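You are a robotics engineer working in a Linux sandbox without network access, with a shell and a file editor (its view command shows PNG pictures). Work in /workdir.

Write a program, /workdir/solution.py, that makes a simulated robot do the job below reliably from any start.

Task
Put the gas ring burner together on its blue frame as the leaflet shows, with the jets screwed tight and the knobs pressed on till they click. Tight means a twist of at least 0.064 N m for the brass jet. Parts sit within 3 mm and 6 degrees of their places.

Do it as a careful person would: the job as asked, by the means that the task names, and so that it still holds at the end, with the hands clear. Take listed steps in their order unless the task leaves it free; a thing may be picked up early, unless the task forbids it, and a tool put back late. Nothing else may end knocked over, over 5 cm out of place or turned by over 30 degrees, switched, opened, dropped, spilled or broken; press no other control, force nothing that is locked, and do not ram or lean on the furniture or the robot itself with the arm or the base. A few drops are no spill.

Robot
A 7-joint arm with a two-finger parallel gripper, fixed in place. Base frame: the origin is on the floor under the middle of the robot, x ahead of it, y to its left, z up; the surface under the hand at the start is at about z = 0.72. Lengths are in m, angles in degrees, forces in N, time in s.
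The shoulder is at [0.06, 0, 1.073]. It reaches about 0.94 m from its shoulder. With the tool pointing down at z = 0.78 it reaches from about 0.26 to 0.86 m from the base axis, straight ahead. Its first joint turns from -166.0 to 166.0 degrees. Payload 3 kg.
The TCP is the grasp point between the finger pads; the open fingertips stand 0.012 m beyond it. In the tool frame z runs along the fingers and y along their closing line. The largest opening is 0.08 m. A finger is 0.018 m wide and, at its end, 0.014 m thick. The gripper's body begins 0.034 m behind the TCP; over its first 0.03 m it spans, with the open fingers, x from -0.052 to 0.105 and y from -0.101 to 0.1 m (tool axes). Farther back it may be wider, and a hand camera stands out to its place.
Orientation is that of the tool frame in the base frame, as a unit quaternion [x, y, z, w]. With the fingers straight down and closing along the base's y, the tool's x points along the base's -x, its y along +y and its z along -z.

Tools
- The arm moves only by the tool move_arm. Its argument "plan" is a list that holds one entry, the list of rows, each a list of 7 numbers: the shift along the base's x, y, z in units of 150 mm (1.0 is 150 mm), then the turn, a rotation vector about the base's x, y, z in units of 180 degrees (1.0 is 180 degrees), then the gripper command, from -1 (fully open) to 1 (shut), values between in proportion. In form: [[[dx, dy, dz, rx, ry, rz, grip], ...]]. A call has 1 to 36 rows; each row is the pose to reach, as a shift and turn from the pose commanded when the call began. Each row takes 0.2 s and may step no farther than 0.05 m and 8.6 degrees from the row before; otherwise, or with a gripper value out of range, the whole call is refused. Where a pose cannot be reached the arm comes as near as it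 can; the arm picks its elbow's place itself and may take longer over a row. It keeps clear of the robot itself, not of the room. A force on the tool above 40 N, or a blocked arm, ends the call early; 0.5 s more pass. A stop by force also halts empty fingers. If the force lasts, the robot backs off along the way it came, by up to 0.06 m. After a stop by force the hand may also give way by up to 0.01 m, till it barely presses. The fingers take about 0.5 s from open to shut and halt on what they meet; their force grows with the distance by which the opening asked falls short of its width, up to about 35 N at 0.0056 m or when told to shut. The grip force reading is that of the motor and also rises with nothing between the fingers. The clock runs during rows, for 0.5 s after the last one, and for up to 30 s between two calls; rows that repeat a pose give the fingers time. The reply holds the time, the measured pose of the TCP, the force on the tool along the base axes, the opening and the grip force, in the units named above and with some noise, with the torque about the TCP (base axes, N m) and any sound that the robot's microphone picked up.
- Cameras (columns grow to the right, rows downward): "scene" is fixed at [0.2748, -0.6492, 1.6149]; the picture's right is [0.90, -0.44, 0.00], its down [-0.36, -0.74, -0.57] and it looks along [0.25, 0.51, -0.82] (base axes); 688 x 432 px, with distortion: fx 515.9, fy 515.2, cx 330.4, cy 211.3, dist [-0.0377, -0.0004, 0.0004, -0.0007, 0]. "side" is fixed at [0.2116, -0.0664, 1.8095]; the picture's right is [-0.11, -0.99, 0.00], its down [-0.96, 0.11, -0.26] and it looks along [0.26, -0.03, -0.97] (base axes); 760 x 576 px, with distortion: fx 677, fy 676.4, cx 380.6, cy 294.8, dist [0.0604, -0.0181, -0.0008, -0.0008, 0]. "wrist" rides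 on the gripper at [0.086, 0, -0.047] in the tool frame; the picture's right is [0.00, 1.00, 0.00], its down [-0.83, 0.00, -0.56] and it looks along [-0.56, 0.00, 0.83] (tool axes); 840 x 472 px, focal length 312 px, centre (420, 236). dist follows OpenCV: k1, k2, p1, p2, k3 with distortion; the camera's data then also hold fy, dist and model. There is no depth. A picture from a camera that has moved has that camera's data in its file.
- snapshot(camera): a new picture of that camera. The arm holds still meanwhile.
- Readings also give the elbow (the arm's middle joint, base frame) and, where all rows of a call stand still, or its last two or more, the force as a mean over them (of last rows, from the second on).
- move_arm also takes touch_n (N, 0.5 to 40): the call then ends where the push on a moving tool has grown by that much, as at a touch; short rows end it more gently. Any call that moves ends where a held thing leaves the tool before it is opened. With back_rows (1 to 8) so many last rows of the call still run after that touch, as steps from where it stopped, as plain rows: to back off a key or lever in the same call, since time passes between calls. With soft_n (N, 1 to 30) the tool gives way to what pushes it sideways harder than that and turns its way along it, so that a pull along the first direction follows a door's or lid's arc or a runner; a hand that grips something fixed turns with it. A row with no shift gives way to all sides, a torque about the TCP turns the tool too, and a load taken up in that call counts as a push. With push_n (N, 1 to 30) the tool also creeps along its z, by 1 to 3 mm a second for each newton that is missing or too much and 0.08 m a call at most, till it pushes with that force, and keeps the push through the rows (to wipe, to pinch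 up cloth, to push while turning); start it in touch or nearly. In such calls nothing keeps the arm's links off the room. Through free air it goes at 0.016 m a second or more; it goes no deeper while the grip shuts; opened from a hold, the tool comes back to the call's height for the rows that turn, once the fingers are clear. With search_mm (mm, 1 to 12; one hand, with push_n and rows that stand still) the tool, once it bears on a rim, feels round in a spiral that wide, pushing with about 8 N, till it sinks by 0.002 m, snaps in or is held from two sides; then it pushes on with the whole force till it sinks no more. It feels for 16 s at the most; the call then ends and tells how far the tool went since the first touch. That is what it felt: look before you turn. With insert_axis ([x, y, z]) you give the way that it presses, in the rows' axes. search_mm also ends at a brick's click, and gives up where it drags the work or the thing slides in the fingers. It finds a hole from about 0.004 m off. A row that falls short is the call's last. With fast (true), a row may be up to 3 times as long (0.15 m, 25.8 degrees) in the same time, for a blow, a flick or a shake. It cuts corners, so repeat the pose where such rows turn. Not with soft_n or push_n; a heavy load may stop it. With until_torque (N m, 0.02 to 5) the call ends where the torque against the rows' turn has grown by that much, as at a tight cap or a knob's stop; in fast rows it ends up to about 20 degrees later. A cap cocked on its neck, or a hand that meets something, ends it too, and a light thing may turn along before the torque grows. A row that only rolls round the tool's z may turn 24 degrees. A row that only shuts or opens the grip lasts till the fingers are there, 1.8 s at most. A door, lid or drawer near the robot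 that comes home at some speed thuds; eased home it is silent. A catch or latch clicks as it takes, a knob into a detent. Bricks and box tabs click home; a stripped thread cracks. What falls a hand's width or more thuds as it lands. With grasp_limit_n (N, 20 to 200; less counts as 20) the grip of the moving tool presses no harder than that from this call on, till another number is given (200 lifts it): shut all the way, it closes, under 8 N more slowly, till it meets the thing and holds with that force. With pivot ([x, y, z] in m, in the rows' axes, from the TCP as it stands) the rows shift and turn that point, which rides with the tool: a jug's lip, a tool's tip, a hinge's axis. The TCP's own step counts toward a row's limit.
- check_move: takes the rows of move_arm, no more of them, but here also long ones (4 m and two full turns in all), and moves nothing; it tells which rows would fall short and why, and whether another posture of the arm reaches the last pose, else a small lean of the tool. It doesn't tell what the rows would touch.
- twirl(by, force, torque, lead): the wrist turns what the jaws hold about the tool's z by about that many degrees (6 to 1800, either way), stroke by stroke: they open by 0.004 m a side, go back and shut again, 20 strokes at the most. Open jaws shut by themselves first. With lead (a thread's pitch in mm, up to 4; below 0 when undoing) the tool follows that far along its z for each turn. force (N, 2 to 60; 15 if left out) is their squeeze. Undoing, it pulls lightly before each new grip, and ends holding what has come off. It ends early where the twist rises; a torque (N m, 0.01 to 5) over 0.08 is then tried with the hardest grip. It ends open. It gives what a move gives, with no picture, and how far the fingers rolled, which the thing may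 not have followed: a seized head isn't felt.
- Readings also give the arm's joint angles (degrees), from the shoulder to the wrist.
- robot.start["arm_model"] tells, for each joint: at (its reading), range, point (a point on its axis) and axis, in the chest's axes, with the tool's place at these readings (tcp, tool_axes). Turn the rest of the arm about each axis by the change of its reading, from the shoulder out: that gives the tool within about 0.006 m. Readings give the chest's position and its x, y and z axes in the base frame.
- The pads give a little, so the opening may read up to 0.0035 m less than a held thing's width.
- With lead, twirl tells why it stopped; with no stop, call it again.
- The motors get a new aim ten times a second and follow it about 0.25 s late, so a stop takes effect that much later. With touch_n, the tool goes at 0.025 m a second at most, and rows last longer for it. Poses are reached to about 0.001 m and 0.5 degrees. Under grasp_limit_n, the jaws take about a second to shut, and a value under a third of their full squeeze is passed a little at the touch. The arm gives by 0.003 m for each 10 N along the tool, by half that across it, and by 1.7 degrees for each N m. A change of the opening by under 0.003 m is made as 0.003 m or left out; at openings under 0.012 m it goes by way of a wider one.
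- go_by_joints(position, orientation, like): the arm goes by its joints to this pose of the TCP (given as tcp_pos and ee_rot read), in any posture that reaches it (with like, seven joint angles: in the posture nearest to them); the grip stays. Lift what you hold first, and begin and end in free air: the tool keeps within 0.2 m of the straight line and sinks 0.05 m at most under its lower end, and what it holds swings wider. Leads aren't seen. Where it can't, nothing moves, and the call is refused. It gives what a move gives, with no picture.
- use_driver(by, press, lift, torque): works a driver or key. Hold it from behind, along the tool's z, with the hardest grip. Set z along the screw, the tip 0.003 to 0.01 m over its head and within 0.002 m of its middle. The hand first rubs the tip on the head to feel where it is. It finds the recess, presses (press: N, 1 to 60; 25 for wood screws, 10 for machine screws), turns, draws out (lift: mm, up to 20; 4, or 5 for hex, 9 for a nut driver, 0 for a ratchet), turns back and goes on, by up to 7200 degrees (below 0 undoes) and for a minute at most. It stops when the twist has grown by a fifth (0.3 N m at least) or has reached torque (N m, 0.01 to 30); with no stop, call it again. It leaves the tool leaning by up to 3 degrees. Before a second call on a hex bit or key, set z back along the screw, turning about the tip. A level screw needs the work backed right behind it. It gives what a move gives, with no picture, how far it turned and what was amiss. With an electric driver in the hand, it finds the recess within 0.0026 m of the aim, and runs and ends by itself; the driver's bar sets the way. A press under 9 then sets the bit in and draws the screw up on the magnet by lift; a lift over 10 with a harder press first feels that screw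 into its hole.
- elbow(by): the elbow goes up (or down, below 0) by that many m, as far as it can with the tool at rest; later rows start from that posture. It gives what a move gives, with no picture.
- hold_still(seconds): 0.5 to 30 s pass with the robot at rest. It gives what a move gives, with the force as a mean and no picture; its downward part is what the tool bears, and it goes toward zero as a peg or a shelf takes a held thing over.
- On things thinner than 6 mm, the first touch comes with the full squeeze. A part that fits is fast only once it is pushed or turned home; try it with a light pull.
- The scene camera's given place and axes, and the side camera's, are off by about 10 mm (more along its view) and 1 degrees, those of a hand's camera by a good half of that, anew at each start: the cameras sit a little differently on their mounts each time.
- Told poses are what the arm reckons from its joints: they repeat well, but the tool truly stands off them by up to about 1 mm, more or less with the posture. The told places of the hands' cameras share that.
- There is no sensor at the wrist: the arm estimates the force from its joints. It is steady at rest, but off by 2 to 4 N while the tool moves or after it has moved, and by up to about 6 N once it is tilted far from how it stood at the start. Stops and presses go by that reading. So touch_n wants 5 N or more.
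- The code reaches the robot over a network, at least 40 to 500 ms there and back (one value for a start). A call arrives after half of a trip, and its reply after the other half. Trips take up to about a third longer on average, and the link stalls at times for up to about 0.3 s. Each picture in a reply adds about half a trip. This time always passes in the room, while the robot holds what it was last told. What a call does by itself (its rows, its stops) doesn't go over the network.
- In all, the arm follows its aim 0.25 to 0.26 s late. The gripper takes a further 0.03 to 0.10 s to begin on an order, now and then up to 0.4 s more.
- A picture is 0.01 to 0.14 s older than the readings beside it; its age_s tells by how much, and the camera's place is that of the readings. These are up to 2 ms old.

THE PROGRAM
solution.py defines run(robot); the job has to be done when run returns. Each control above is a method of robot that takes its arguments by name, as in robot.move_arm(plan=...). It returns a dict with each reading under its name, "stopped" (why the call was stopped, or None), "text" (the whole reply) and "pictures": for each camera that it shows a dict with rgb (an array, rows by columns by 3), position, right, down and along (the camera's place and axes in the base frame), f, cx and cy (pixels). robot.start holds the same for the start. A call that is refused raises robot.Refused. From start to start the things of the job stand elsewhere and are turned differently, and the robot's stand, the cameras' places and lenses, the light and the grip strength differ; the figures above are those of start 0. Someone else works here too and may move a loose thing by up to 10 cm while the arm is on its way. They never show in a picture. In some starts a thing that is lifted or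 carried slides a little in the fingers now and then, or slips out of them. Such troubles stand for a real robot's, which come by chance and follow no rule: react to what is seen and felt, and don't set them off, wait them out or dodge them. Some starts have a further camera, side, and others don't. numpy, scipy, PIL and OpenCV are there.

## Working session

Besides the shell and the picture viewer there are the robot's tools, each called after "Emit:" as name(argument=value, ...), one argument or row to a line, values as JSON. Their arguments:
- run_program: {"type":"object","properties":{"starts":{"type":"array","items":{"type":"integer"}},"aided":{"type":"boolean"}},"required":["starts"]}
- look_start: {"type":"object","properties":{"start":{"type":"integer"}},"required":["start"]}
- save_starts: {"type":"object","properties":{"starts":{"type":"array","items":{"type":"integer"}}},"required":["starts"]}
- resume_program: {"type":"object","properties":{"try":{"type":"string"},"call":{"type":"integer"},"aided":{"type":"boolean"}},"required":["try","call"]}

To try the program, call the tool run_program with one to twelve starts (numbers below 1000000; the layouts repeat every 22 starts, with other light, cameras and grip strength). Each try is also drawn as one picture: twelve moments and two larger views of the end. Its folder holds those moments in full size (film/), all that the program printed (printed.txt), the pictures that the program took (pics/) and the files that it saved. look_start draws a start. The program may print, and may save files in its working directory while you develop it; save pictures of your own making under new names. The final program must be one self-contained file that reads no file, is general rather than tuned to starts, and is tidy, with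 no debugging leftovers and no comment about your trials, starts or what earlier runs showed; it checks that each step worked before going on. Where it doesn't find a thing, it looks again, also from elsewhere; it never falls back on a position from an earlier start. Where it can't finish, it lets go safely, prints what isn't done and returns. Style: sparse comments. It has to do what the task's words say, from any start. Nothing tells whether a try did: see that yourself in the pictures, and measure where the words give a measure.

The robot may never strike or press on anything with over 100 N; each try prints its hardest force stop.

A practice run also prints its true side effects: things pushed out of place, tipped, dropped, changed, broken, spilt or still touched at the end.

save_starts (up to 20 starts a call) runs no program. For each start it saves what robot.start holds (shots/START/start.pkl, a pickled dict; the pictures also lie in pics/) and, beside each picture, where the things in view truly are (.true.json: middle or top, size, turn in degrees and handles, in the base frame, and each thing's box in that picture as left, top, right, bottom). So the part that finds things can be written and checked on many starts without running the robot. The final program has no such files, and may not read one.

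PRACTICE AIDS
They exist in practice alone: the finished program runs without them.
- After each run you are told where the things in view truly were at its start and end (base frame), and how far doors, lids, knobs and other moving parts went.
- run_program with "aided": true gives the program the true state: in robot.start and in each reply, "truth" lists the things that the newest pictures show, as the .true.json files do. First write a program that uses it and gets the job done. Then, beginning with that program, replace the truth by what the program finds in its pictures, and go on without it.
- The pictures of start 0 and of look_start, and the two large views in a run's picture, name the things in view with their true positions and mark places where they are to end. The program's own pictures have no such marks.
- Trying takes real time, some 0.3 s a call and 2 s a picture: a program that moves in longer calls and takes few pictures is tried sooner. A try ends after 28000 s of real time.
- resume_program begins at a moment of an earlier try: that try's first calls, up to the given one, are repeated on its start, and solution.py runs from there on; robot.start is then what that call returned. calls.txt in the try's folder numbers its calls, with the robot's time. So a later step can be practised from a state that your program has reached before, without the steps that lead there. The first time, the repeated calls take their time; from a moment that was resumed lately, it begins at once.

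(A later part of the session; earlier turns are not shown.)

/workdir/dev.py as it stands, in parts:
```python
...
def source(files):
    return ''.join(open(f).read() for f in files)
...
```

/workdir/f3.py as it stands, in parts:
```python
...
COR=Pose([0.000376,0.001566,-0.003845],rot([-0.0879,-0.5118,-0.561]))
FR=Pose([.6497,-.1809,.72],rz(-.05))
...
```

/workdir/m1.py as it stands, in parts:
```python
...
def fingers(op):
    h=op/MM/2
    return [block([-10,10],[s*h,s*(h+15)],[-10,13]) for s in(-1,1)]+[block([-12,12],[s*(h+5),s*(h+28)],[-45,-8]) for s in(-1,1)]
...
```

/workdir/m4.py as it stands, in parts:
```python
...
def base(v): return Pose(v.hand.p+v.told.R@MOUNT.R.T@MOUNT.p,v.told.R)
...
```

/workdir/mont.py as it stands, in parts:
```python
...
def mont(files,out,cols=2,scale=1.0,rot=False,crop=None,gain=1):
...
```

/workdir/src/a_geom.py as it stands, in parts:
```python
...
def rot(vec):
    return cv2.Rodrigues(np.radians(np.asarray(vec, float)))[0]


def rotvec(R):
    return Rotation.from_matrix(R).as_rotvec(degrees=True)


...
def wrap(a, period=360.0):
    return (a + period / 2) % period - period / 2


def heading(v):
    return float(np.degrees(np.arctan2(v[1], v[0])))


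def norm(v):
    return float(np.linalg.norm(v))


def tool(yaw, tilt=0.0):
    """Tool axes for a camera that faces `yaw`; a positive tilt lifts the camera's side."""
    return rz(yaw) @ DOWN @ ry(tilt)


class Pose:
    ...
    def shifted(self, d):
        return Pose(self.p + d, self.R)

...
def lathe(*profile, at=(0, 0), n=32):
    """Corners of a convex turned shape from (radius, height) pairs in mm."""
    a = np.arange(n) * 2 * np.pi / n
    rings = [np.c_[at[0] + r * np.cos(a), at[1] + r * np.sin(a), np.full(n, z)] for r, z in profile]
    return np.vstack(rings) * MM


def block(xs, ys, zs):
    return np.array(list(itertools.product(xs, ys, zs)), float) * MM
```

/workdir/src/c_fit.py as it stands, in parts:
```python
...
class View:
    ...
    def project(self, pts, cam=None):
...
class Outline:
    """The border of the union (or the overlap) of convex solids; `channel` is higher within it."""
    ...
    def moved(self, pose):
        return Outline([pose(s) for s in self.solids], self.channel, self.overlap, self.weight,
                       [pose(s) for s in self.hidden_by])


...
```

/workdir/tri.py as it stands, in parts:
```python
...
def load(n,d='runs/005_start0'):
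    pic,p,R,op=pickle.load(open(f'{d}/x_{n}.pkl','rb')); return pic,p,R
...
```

View /workdir/v/a.png

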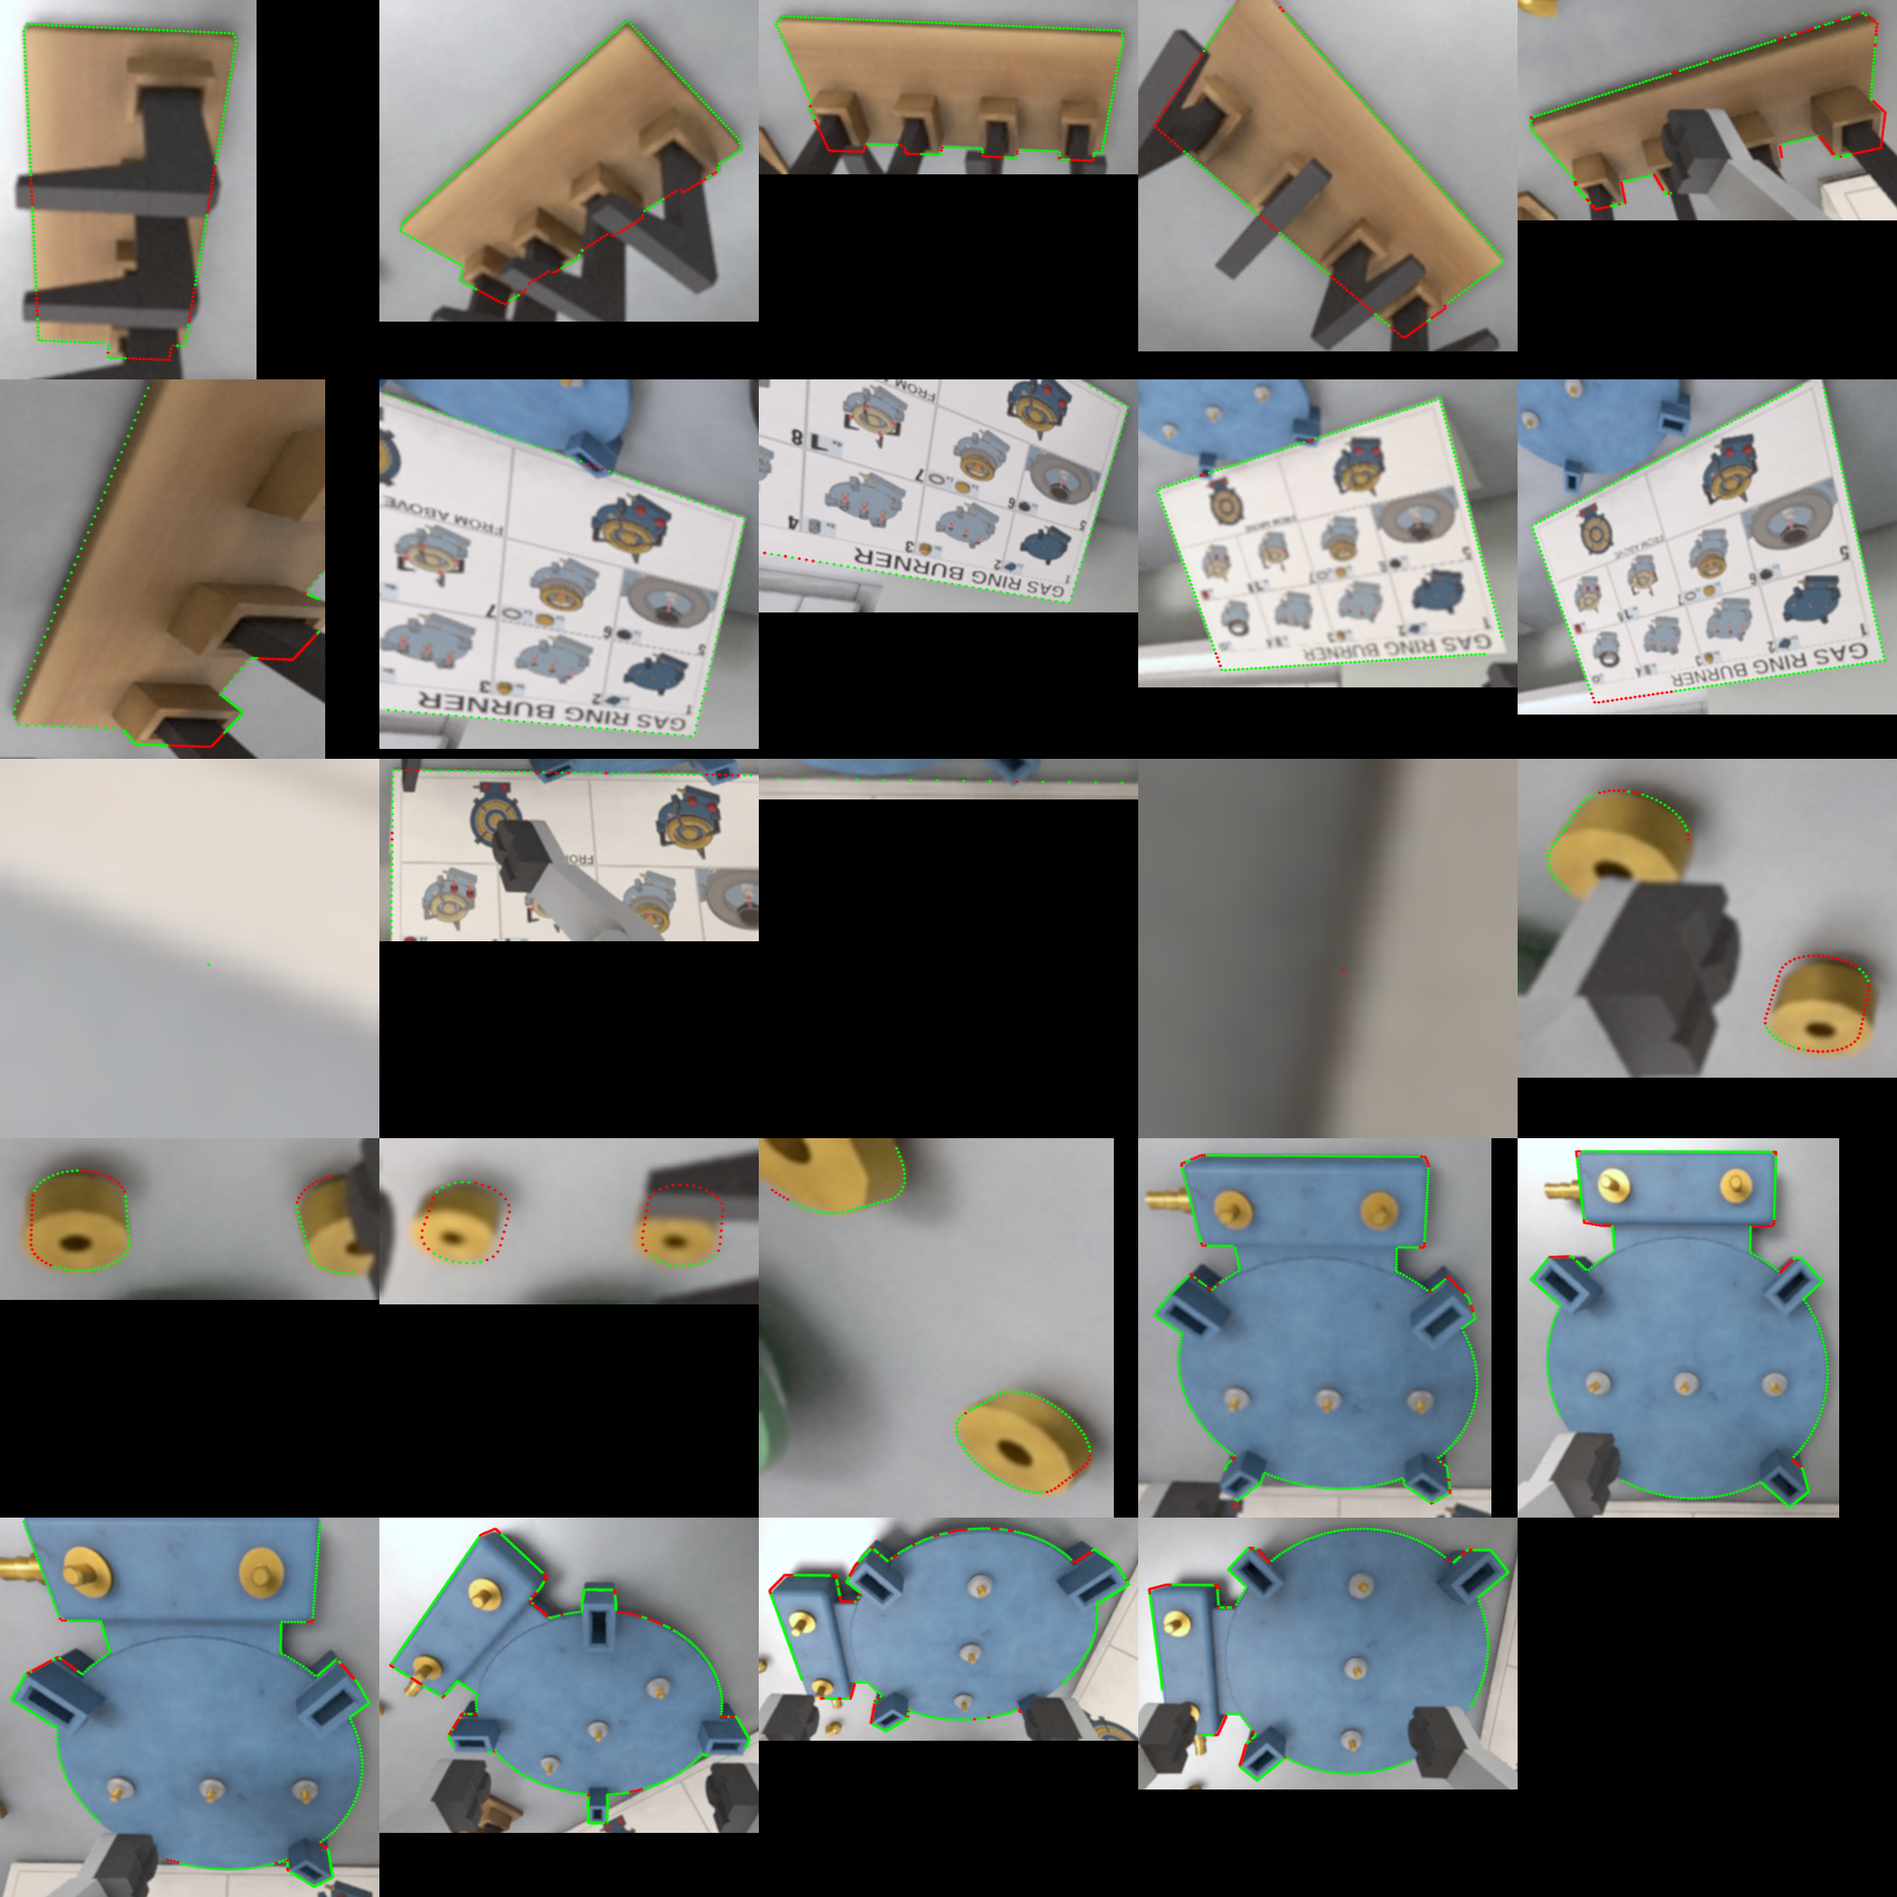

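```bash
cd /workdir && cat > f4.py <<'E'
from f3 import *
ims=[]
for n in ('jet0','jet1','jet2','rack0','rack1','rack2','rack3'):
  for x,y in((-100,-415),(-30,-417)):
    def scene(q): 
        v=V(n);return [(v,base(v)*COR,[Outline([lathe((12.6,0),(12.6,12),at=q)],'warm').moved(FR)],[v.hand(s) for s in fingers(v.opening)])]
    v=V(n)
    f=Fit(lambda q:[(v,base(v)*COR,[Outline([lathe((12.6,0),(12.6,12),at=q)],'warm').moved(FR)],[v.hand(s) for s in fingers(v.opening)])],[x,y],[5,5],(12,8,5,3,2))
    print(n,f.x,round(f.share,2),f.count,round(f.error,2))
E
python f4.py; grep -n "jet\|rack" runs/005_start0/printed.txt
```

```text
jet0 [ -98.1791 -415.4571] 0.96 47 0.46
jet0 [ -24.9757 -415.1485] 0.92 60 0.51
jet1 [ -99.6542 -416.2956] 0.84 56 0.46
jet1 [ -27.6996 -416.5682] 1.0 31 0.41
jet2 [ -98.3316 -413.1935] 0.57 84 0.67
jet2 [ -25.3569 -412.6878] 0.7 74 0.49
rack0 [-102.0288 -415.8241] 0.97 33 0.49
rack0 [ -30.7365 -415.1792] 0.64 25 0.28
rack1 [-100.4579 -416.5031] 1.0 54 0.47
rack1 [ -28.9048 -416.548 ] 1.0 44 0.38
rack2 [ -99.0433 -414.4947] 1.0 42 0.35
rack2 [ -28.2027 -414.4581] 0.88 70 0.46
rack3 [-100. -415.] 0.0 0 inf
rack3 [ -30. -417.] 0.0 0 inf
38:jet0 [-0.1  0.3  0.2] [-0.3  0.5  0.3] [-0.14 -0.08  0.2 ] [ 85.2   0.2 -47.7] [ 3.00e-04  1.00e-03 -8.27e-01] [-80.6, 61.0, 45.8, 86.8, -50.5, 54.3, 10.9] None
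39:jet1 [ 0.2 -0.3  0.8] [-0.2  0.1  0.5] [-0.08 -0.08 -0.08] [ 85.4   0.5 -47.6] [ 3.000e-04  1.000e-04 -8.255e-01] [-76.5, 56.2, 37.6, 88.5, -41.6, 49.8, 66.5] None
40:jet2 [-0.6  0.8 -0.7] [-0.8  0.7 -0.3] [-0.08 -0.14  0.02] [ 85.5  -0.3 -48. ] [-0.0009  0.0015 -0.8276] [-85.5, 64.7, 53.1, 88.9, -58.9, 57.5, -44.3] None
41:rack0 [0.1 0.5 0.1] [-0.2  0.3  0.1] [ 0.08  0.08 -0.  ] [ 85.3   0.4 -48. ] [ 2.00e-04  2.00e-04 -8.26e-01] [-64.6, 50.2, 42.6, 85.4, -37.2, 59.3, 77.1] None
42:rack1 [-0.2  0.6  0. ] [-0.5  0.5  0.1] [-0.23 -0.1  -0.26] [ 85.4   0.  -47.9] [ 0.0011  0.0018 -0.8273] [-74.8, 45.7, 47.9, 101.6, -51.0, 44.7, 43.0] None
43:rack2 [ 0.1  0.5 -0.1] [-0.3  0.1  0. ] [-0.11  0.02 -0.01] [ 85.3  -0.1 -47.9] [ 3.000e-04  6.000e-04 -8.269e-01] [-84.5, 54.3, 57.3, 98.4, -51.5, 48.8, -8.5] None
44:rack3 [0.8 0.6 0. ] [0.4 0.4 0. ] [ 0.04 -0.11 -0.08] [ 85.9  -0.3 -47.9] [-3.000e-04  2.000e-04 -8.279e-01] [-75.9, 61.5, 59.2, 81.6, -54.5, 68.0, -54.4] None
```

```bash
cd /workdir && cat > src/b_arm.py <<'E'


# ---------------------------------------------------------------- the arm

class Chain:
    """The arm's kinematics, with the elbow kept upright."""

    def __init__(self, start):
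        model = start["arm_model"]
        chest = Pose(start["chest position"], np.array(start["chest axes"]).T)
        self.at, self.range = np.array(model["at"]), np.array(model["range"])
        self.points, self.axes = chest(model["point"]), np.array(model["axis"]) @ chest.R.T
        self.tcp = chest * Pose(model["tcp"], np.array(model["tool_axes"]).T)
        self.shoulder = self.points[0]

    def forward(self, q):
        R, p, points, axes = np.eye(3), np.zeros(3), [], []
        for point, axis, turn in zip(self.points, self.axes, q - self.at):
            points.append(R @ point + p)
            axes.append(R @ axis)
            R = R @ rot(axis * turn)
            p = points[-1] - R @ point
        return Pose(p, R) * self.tcp, np.array(points), np.array(axes)

    def solve(self, pose, near=None, margin=5.0):
        """Joint angles for a tool pose, or None."""
        if near is None:
            q = np.array([heading(pose.p - self.shoulder), 20, 0, 110, 0, 50, 0.0])
            q[6] = q[0] - heading(pose.R[:, 1]) + 90
        else:
            q = np.array(near, float)
            q[2] = 0
        free = [0, 1, 3, 4, 5, 6]
        for _ in range(25):
            at, points, axes = self.forward(q)
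            miss = np.r_[pose.p - at.p, 0.3 * cv2.Rodrigues(pose.R @ at.R.T)[0].ravel()]
            if norm(miss) < 3e-4:
                if near is None:
                    q[6] = wrap(q[6] - self.range[6].mean()) + self.range[6].mean()
                within = np.all(q > self.range[:, 0] + margin) and np.all(q < self.range[:, 1] - margin)
                return q if within and q[3] > 42 else None
            J = np.c_[np.cross(axes, at.p - points), 0.3 * axes].T[:, free]
            step = np.degrees(np.linalg.solve(J.T @ J + 1e-4 * np.eye(6), J.T @ miss))
            q[free] += step * min(1, 30 / np.abs(step).max())
        return None

    def balls(self, q):
        """Middles and radii of balls that cover the elbow, the forearm and the wrist."""
        at, points, _ = self.forward(q)
        flange = at([0, 0, -0.15])
        forearm = np.linspace(points[3], points[4], 6)
        return np.vstack([forearm, points[6] + 0.09 * (points[6] - at.p) / norm(points[6] - at.p), flange]), \
            np.r_[np.full(6, 0.085), 0.07, 0.05]
E
cat > g1.py <<'E'
from dev import *
exec(source(['src/a_geom.py','src/b_arm.py']))
import time
for n in range(22):
    d=pickle.load(open(f'shots/{n}/start.pkl','rb'));ch=Chain(d)
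    tr={}
    for f in glob.glob(f'shots/{n}/pics/*.true.json'):
        for q in json.load(open(f))['things']: tr[(q['name'],tuple(q['centre']))]=q
    s=''
    for (nm,c),q in tr.items():
        r=norm(np.array(c[:2])-ch.shoulder[:2])
        if r>.75 or r<.3: s+=f'{nm}:{r:.2f} '
    print(n,len(tr),s)
t=time.time()
for r in (.2,.25,.3,.7,.75,.77,.78,.79,.8,.82,.85,.88,.9):
    print(r,[None if (q:=ch.solve(Pose([.06+r,0,.735],tool(0,tl)))) is None else np.round(q[[1,3,5]]).tolist() for tl in (30,0,-10,-20,-30,-45)])
print(time.time()-t); print(ch.forward(np.zeros(7)))
E
python g1.py
```

```text
0 16 pan support:0.76 pan support:0.79 
1 16 air sleeve:0.76 inner burner head:0.76 
2 16 pan support:0.77 pan support:0.81 
3 16 small brass crown:0.79 pan support:0.77 pan support:0.81 
4 16 air sleeve:0.76 small brass crown:0.83 brass jet:0.82 
5 16 inner burner head:0.80 pan support:0.76 red valve knob:0.29 
6 16 large brass crown:0.81 small brass crown:0.79 brass jet:0.78 
7 16 air sleeve:0.78 air sleeve:0.88 small brass crown:0.86 pan support:0.75 pan support:0.79 
8 16 large brass crown:0.78 pan support:0.77 pan support:0.80 
9 16 air sleeve:0.87 large brass crown:0.81 pan support:0.76 pan support:0.78 brass jet:0.76 brass jet:0.86 
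10 16 brass jet:0.81 
11 16 pan support:0.77 pan support:0.79 pan support:0.82 
12 16 small brass crown:0.82 red valve knob:0.28 
13 16 air sleeve:0.79 large brass crown:0.79 small brass crown:0.81 
14 16 air sleeve:0.85 small brass crown:0.78 pan support:0.77 brass jet:0.78 brass jet:0.86 
15 16 air sleeve:0.80 air sleeve:0.76 large brass crown:0.83 
16 16 air sleeve:0.79 small brass crown:0.77 brass jet:0.85 
17 16 large brass crown:0.84 small brass crown:0.81 pan support:0.76 
18 16 small brass crown:0.85 brass jet:0.76 red valve knob:0.77 
19 16 pan support:0.76 pan support:0.79 pan support:0.82 brass jet:0.84 
20 16 large brass crown:0.75 
21 16 inner burner head:0.77 large brass crown:0.86 small brass crown:0.81 pan support:0.75 pan support:0.77 pan support:0.79 pan support:0.82 
0.2 [[18.0, 167.0, 25.0], None, None, None, None, None]
0.25 [[20.0, 159.0, 31.0], None, None, None, None, None]
0.3 [[23.0, 150.0, 37.0], [22.0, 168.0, -10.0], None, None, None, None]
0.7 [None, [55.0, 86.0, 39.0], [52.0, 95.0, 23.0], [52.0, 101.0, 7.0], [53.0, 105.0, -8.0], None]
0.75 [None, [64.0, 68.0, 48.0], [60.0, 80.0, 31.0], [58.0, 88.0, 14.0], [59.0, 93.0, -1.0], [63.0, 95.0, -23.0]]
0.77 [None, [70.0, 57.0, 53.0], [63.0, 72.0, 34.0], [61.0, 81.0, 18.0], [61.0, 87.0, 2.0], [65.0, 89.0, -19.0]]
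0.78 [None, [73.0, 51.0, 56.0], [66.0, 68.0, 37.0], [63.0, 78.0, 19.0], [63.0, 84.0, 4.0], [67.0, 86.0, -18.0]]
0.79 [None, None, [68.0, 63.0, 39.0], [65.0, 74.0, 21.0], [64.0, 80.0, 5.0], [68.0, 83.0, -16.0]]
0.8 [None, None, [71.0, 58.0, 41.0], [67.0, 70.0, 23.0], [66.0, 77.0, 7.0], [69.0, 80.0, -14.0]]
0.82 [None, None, None, [71.0, 61.0, 28.0], [70.0, 69.0, 11.0], [73.0, 73.0, -11.0]]
0.85 [None, None, None, None, [78.0, 53.0, 19.0], [79.0, 60.0, -4.0]]
0.88 [None, None, None, None, None, None]
0.9 [None, None, None, None, None, None]
0.12712955474853516
(<__main__.Pose object at 0x7f49523dc8f0>, array([[ 0.0601,  0.    ,  1.0729],
       [ 0.0601,  0.    ,  1.0729],
       [ 0.0601, -0.    ,  1.3889],
       [ 0.1426, -0.    ,  1.3889],
       [ 0.0602,  0.    ,  1.7728],
       [ 0.0602,  0.    ,  1.7728],
       [-0.0278,  0.    ,  1.8798]]), array([[ 0.    ,  0.    ,  1.    ],
       [-0.    ,  1.    ,  0.    ],
       [ 0.    ,  0.    ,  1.    ],
       [-0.    ,  1.    ,  0.    ],
       [-0.    ,  0.    ,  1.    ],
       [ 0.    ,  1.    ,  0.    ],
       [-0.0001, -0.    ,  1.    ]]))
```

```bash
cd /workdir && sed -i 's/within and q\[3\] > 42/within and q[3] > 36/' src/b_arm.py && cat >> src/b_arm.py <<'E'


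class Arm:
    """Moves the tool. Rows always count from the measured pose, so errors do not add up."""

    def __init__(self, robot):
        self.robot, self.chain = robot, Chain(robot.start)
        self.take(robot.start)
        self.grip = 1 - self.opening / 0.04

    def take(self, reply):
        self.reply, self.stopped = reply, reply["stopped"]
        self.pose = Pose(reply["tcp_pos"], Rotation.from_quat(reply["ee_rot"]).as_matrix())
        self.joints = np.array(reply["joint angles"], float)
        self.opening, self.force = reply["opening"], np.array(reply["ft_force"], float)
        return not self.stopped

    def rows(self, moves, **options):
        """Runs (shift, turn) rows; True if nothing stopped them."""
        grip = float(np.clip(self.grip, -1, 1))
        plan = [[*map(float, np.divide(shift, 0.15)), *map(float, np.divide(turn, 180)), grip] for shift, turn in moves]
        return self.take(self.robot.move_arm(plan=[plan], **options))

    def follow(self, path, settle=2, **options):
        path = list(path) + [path[-1]] * settle
        origin = self.pose
        while path:
            moves = []
            while path and len(moves) < 36 and (len(moves) < 2 or norm(moves[-1][1]) < 110):
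                pose = path.pop(0)
                moves.append((pose.p - origin.p, rotvec(pose.R @ origin.R.T)))
            if not self.rows(moves, **options):
                return False
            origin = pose
        return True

    def line(self, goal, step=0.03, **options):
        return self.follow(between(self.pose, goal, step), **options)

    def shift(self, d, step=0.03, **options):
        return self.line(self.pose.shifted(d), step, **options)

    def jaws(self, opening, **options):
        self.grip = 1 - opening / 0.04
        return self.rows([(np.zeros(3), np.zeros(3))], **options)

    def rest(self, seconds=0.5):
        self.take(self.robot.hold_still(seconds=seconds))


def between(a, b, step=0.03, turn=6.5):
    """Evenly spaced poses on the straight way from a to b, without a."""
    vec = rotvec(b.R @ a.R.T)
    n = int(max(norm(b.p - a.p) / step, norm(vec) / turn)) + 1
    return [Pose(a.p + (b.p - a.p) * t, rot(vec * t) @ a.R) for t in np.arange(1, n + 1) / n]


def swing(a, b, axis, spin, step=0.03, turn=6.0):
    """Poses from a to b on an arc round the upright `axis`, with the tool turning by about `spin` degrees."""
    ra, rb = norm((a.p - axis)[:2]), norm((b.p - axis)[:2])
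    start = heading(a.p - axis)
    sweep = wrap(heading(b.p - axis) - start)
    rest = rotvec(rz(-spin) @ b.R @ a.R.T)
    way = np.hypot(np.radians(sweep) * max(ra, rb), np.hypot(rb - ra, b.p[2] - a.p[2]))
    n = int(max(way / step, (abs(spin) + norm(rest)) / turn)) + 1
    return [Pose([*(axis + rz(start + sweep * t)[:, 0] * (ra + (rb - ra) * t))[:2], a.p[2] + (b.p[2] - a.p[2]) * t],
                 rz(spin * t) @ rot(rest * t) @ a.R) for t in np.arange(1, n + 1) / n]
E
cat > src/d_shapes.py <<'E'


# ---------------------------------------------------------------- shapes, in mm

class Solid:
    """A box to keep clear of; `radius` swells it sideways and `bore` is the radius of an upright hole."""

    def __init__(self, xs, ys, zs, radius=0, bore=0, pose=Pose()):
        spans = np.array([xs, ys, zs], float) * MM
        self.pose, self.half = pose * Pose(spans.mean(axis=1)), np.ptp(spans, axis=1) / 2
        self.radius, self.bore = radius * MM, bore * MM
        self.reach = norm(self.half) + self.radius

    def distance(self, pts):
        q = (pts - self.pose.p) @ self.pose.R
        d = np.abs(q) - self.half
        side = np.hypot(*np.maximum(d[:, :2], 0).T) + np.minimum(d[:, :2].max(axis=1), 0) - self.radius
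        if self.bore:
            side = np.maximum(side, self.bore - np.hypot(q[:, 0], q[:, 1]))
        return np.hypot(np.maximum(side, 0), np.maximum(d[:, 2], 0)) + np.minimum(np.maximum(side, d[:, 2]), 0)


def drum(radius, zs, at=(0, 0), bore=0):
    return Solid([at[0]] * 2, [at[1]] * 2, zs, radius, bore)


def skin(xs, ys, zs, spacing):
    """Points on the faces of a box."""
    pts = block(*[np.linspace(a, b, int(abs(b - a) / spacing) + 2) for a, b in (xs, ys, zs)])
    return pts[np.any(np.isclose(pts, pts.min(axis=0)) | np.isclose(pts, pts.max(axis=0)), axis=1)]


def slab(corners, half):
    return np.array([[x, y, z] for x, z in corners for y in (-half, half)]) * MM


CAMERA = Pose([0.0857, 0, -0.0479], Rotation.from_matrix([[0, -0.827, -0.5622], [1, 0, 0], [0, -0.5622, 0.827]]).as_matrix())
PALM = np.vstack([skin((-22, 22), (-102, 102), (-34, -50), 11), skin((-32, 32), (-104, 104), (-58, -110), 16),
                  skin((30, 70), (-20, 20), (-55, -90), 14), skin((-52, -30), (-30, 30), (-44, -100), 14),
                  CAMERA(skin((-20, 20), (-15, 15), (-22, 0), 10)), block([105], [-20, 0, 20], [-58, -70])])
FINGER = np.vstack([skin((-9, 9), (0, 14), (-6, 12), 6), skin((-9.5, 9.5), (3, 19), (-18, -12), 7),
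                    skin((-10.5, 10.5), (3, 26), (-32, -25), 8)])


def finger_points(opening):
    one = FINGER + [0, opening / 2, 0]
    return np.vstack([one, one * [1, -1, 1]])


def finger_covers(opening):
    h = opening / MM / 2
    return [cover for s in (-1, 1) for cover in (block([-9, 9.5], [s * h, s * (h + 15)], [-8, 12]),
                                                 block([-12, 12], [s * (h + 5), s * (h + 28)], [-45, -8]))]


def pad_outline(opening):
    h = opening / MM / 2
    side = slab([(8.83, 9.14), (9.09, -6.33)], h + 9.35)
    rear = slab([(-7.65, -6.33), (9.09, -6.33)], h + 7.96)
    seams = [block([-14, 14], [1 - h, h - 1], [-10, 16]), block([8.8], [-60, 60], [-5.4, -5.6])]
    return Outline([side, rear], "dark", hidden_by=seams)


class Kind:
    """What a thing looks like and what room it takes. Its origin is the middle of its foot."""

    def __init__(self, name, outlines, solids, hulls=None):
        self.name, self.outlines, self.solids = name, outlines, solids
        self.hulls = outlines[0].solids if hulls is None else hulls
        self.points = np.vstack(self.hulls)
        self.height = self.points[:, 2].max()
        self.radius = np.hypot(*self.points[:, :2].T).max()


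def hoop(inner, outer, zs, n=16):
    """A ring as convex pieces."""
    piece = np.vstack([block([inner, outer], [0], zs) @ rz(a).T for a in (0, 180 / n, 360 / n)])
    return [piece @ rz(360 * k / n).T for k in range(n)]


STUDS = [(0, 0), (0, -63), (0, 63)]
STEMS = [(-129, -36), (-129, 36)]
SOCKETS = [Pose(R=rz(a)) * Pose([0.1, 0, 0]) for a in (45, -45, 135, -135)]
BOSSES = [lathe((16.8, 0), (16.8, 9), at=(0, y)) for y in (-63, 63)]

JET = Kind("jet", [Outline([lathe((7.8, 0), (7.8, 10), n=6), lathe((6.4, 10), (5.7, 13.1), (2.6, 16.8), n=16)], "warm")],
           [drum(8, (0, 17))])
SLEEVE = Kind("air sleeve", [Outline([lathe((12.4, 35.7))], "light"), Outline([lathe((9.2, 35.7))], "dark")],
              [drum(12.5, (0, 36))], [lathe((12.5, 0), (12.5, 36))])
RING = Kind("outer ring", [Outline([lathe((80.1, 9), (80.1, 24), n=64)] + BOSSES, "dark"),
                           Outline([lathe((46, 9), n=64), lathe((46, 24), n=64)], "light", overlap=True, hidden_by=BOSSES)],
            [drum(80, (0, 24), bore=46)], hoop(46, 80, (9, 24)) + BOSSES)
HEAD = Kind("inner head", [Outline([lathe((28.1, 14.2), (28.1, 24)), lathe((16.1, 0), (16.1, 14.2))], "dark")],
            [drum(28, (0, 24))])
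SMALL_CROWN = Kind("small crown", [Outline([lathe((23.8, 0), (23.8, 15.2), (21.7, 16.5))], "warm")], [drum(24, (0, 17))])
LARGE_CROWN = Kind("large crown", [Outline([lathe((76.2, 0), (76.2, 13.3), (73, 17), n=64)], "warm"),
                                   Outline([lathe((51.2, 0), n=64), lathe((51.2, 13.3), n=64), lathe((54, 17), n=64)],
                                           "cool", overlap=True)],
                   [drum(76, (0, 17), bore=51)], hoop(51, 76, (0, 17)))
SUPPORT = Kind("pan support", [Outline([slab([(-10, 0), (10, 0), (-10, 80), (10, 76), (6, 80)], 3.85),
                                        slab([(-46, 80), (-46, 74.5), (-10, 64.7), (-10, 80)], 3.85)], "dark")],
               [Solid((-10, 10), (-4, 4), (0, 80)), Solid((-46, -10), (-4, 4), (65, 80))])
KNOB = Kind("knob", [Outline([lathe((15.4, 0), (15.4, 21.5))], "red")], [drum(16, (0, 22))])

SOCKET_WALLS = [socket(block([-15.4, 15.4], [-9.4, 9.4], [2, 43])) for socket in SOCKETS]
FRAME = Kind("frame",
             [Outline([lathe((101.7, 18), (101.7, 20.5), n=64), block([-149.3, -109], [-59.3, 59.3], [3, 27.6]),
                       block([-110, -80], [-44.8, 44.8], [18, 20])] + SOCKET_WALLS, "cool", weight=0.1)]
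             + [Outline([lathe((8.8, 22.8), (8.8, 26.3), at=at), lathe((2.6, 26.3), (2.6, 35.4), at=at, n=16)], "warm")
                for at in STUDS]
             + [Outline([lathe((9.1, 33.1), (9.1, 34.2), at=at), lathe((3.37, 34.2), (3.37, 45.4), at=at, n=16)], "warm")
                for at in STEMS]
             + [Outline([socket(block([-10.33, 10.33], [-4.3, 4.3], [41.8]))], "dark") for socket in SOCKETS],
             [drum(102, (0, 22)), Solid((-150, -100), (-60, 60), (0, 32)), Solid((-136, -122), (-92, -60), (0, 24))]
             + [drum(3.5, (0, 46), at) for at in STEMS] + [drum(3, (0, 36), at) for at in STUDS]
             + [Solid((-15.5, 15.5), (-9.5, 9.5), (0, 43), pose=socket) for socket in SOCKETS])

SLOTS = [Pose([0, y * MM, 0.008]) for y in (65.5, 21.8, -21.8, -65.5)]
RACK = Kind("rack", [Outline([block([-54.5, 23.8], [-84, 84], [0, 7.7])]
                             + [slot(block([-15.3, 15.3], [-9.5, 9.5], [0, 17.5])) for slot in SLOTS], "warm")],
            [Solid((-55, 24), (-85, 85), (0, 8))] + [Solid((-16, 16), (-10, 10), (0, 19), pose=slot) for slot in SLOTS])
LEAFLET = Kind("leaflet", [Outline([slab([(0, 5), (185, 242.5)], 210.5)], "light")],
               [Solid((0, 200), (-213, 213), (0, 305), pose=Pose([-0.004, 0, 0], ry(38)))])

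# The bench that the frame is fixed to, in the frame's axes: where the job's parts may lie, and what is to be left alone.
WORKTOP = (-410, 380), (-400, 608)
FIXTURES = [Solid((-900, 900), (606, 900), (-100, 1200)), Solid((378, 900), (-1500, 900), (-100, 1200)),
            Solid((-900, 60), (560, 610), (170, 215)), Solid((-900, 60), (590, 610), (170, 1200)),
            Solid((42, 90), (-560, -390), (0, 28)), Solid((35, 90), (-560, -392), (0, 135)),
            drum(13, (0, 13), (-100, -415)), drum(13, (0, 13), (-29, -415)), drum(46, (0, 35), (-63, -500)),
            Solid((-130, 400), (-1500, -548), (0, 60)), Solid((150, 400), (-1500, -540), (0, 250))]
E
cat > t_meas.py <<'E'
from f3 import *
ims=[]
for n in('rack0','rack2','jet1','rack1'):
    v=V(n); im=np.ascontiguousarray((np.clip(v.rgb,0,1)*255).astype(np.uint8)[...,::-1]); im=cv2.resize(im,None,fx=2,fy=2)
    for pts,c in[(block([45,86],[-392,-540],[8]),(255,0,0)),(block([65],[-412,-458,-504],[25,50,75,100,125,150]),(0,0,255)),(lathe((44,28),at=(-63,-498),n=24),(0,255,255))]:
        for p in v.project(FR(pts),base(v)*COR): cv2.circle(im,(int(p[0]*2),int(p[1]*2)),3,c,-1)
    ims.append(im[444:,{'rack0':500,'rack2':0,'jet1':780,'rack1':100}[n]:][:,:900])
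mont(ims,'v/a.png',2)
E
python t_meas.py
```

```text
(no output)
```

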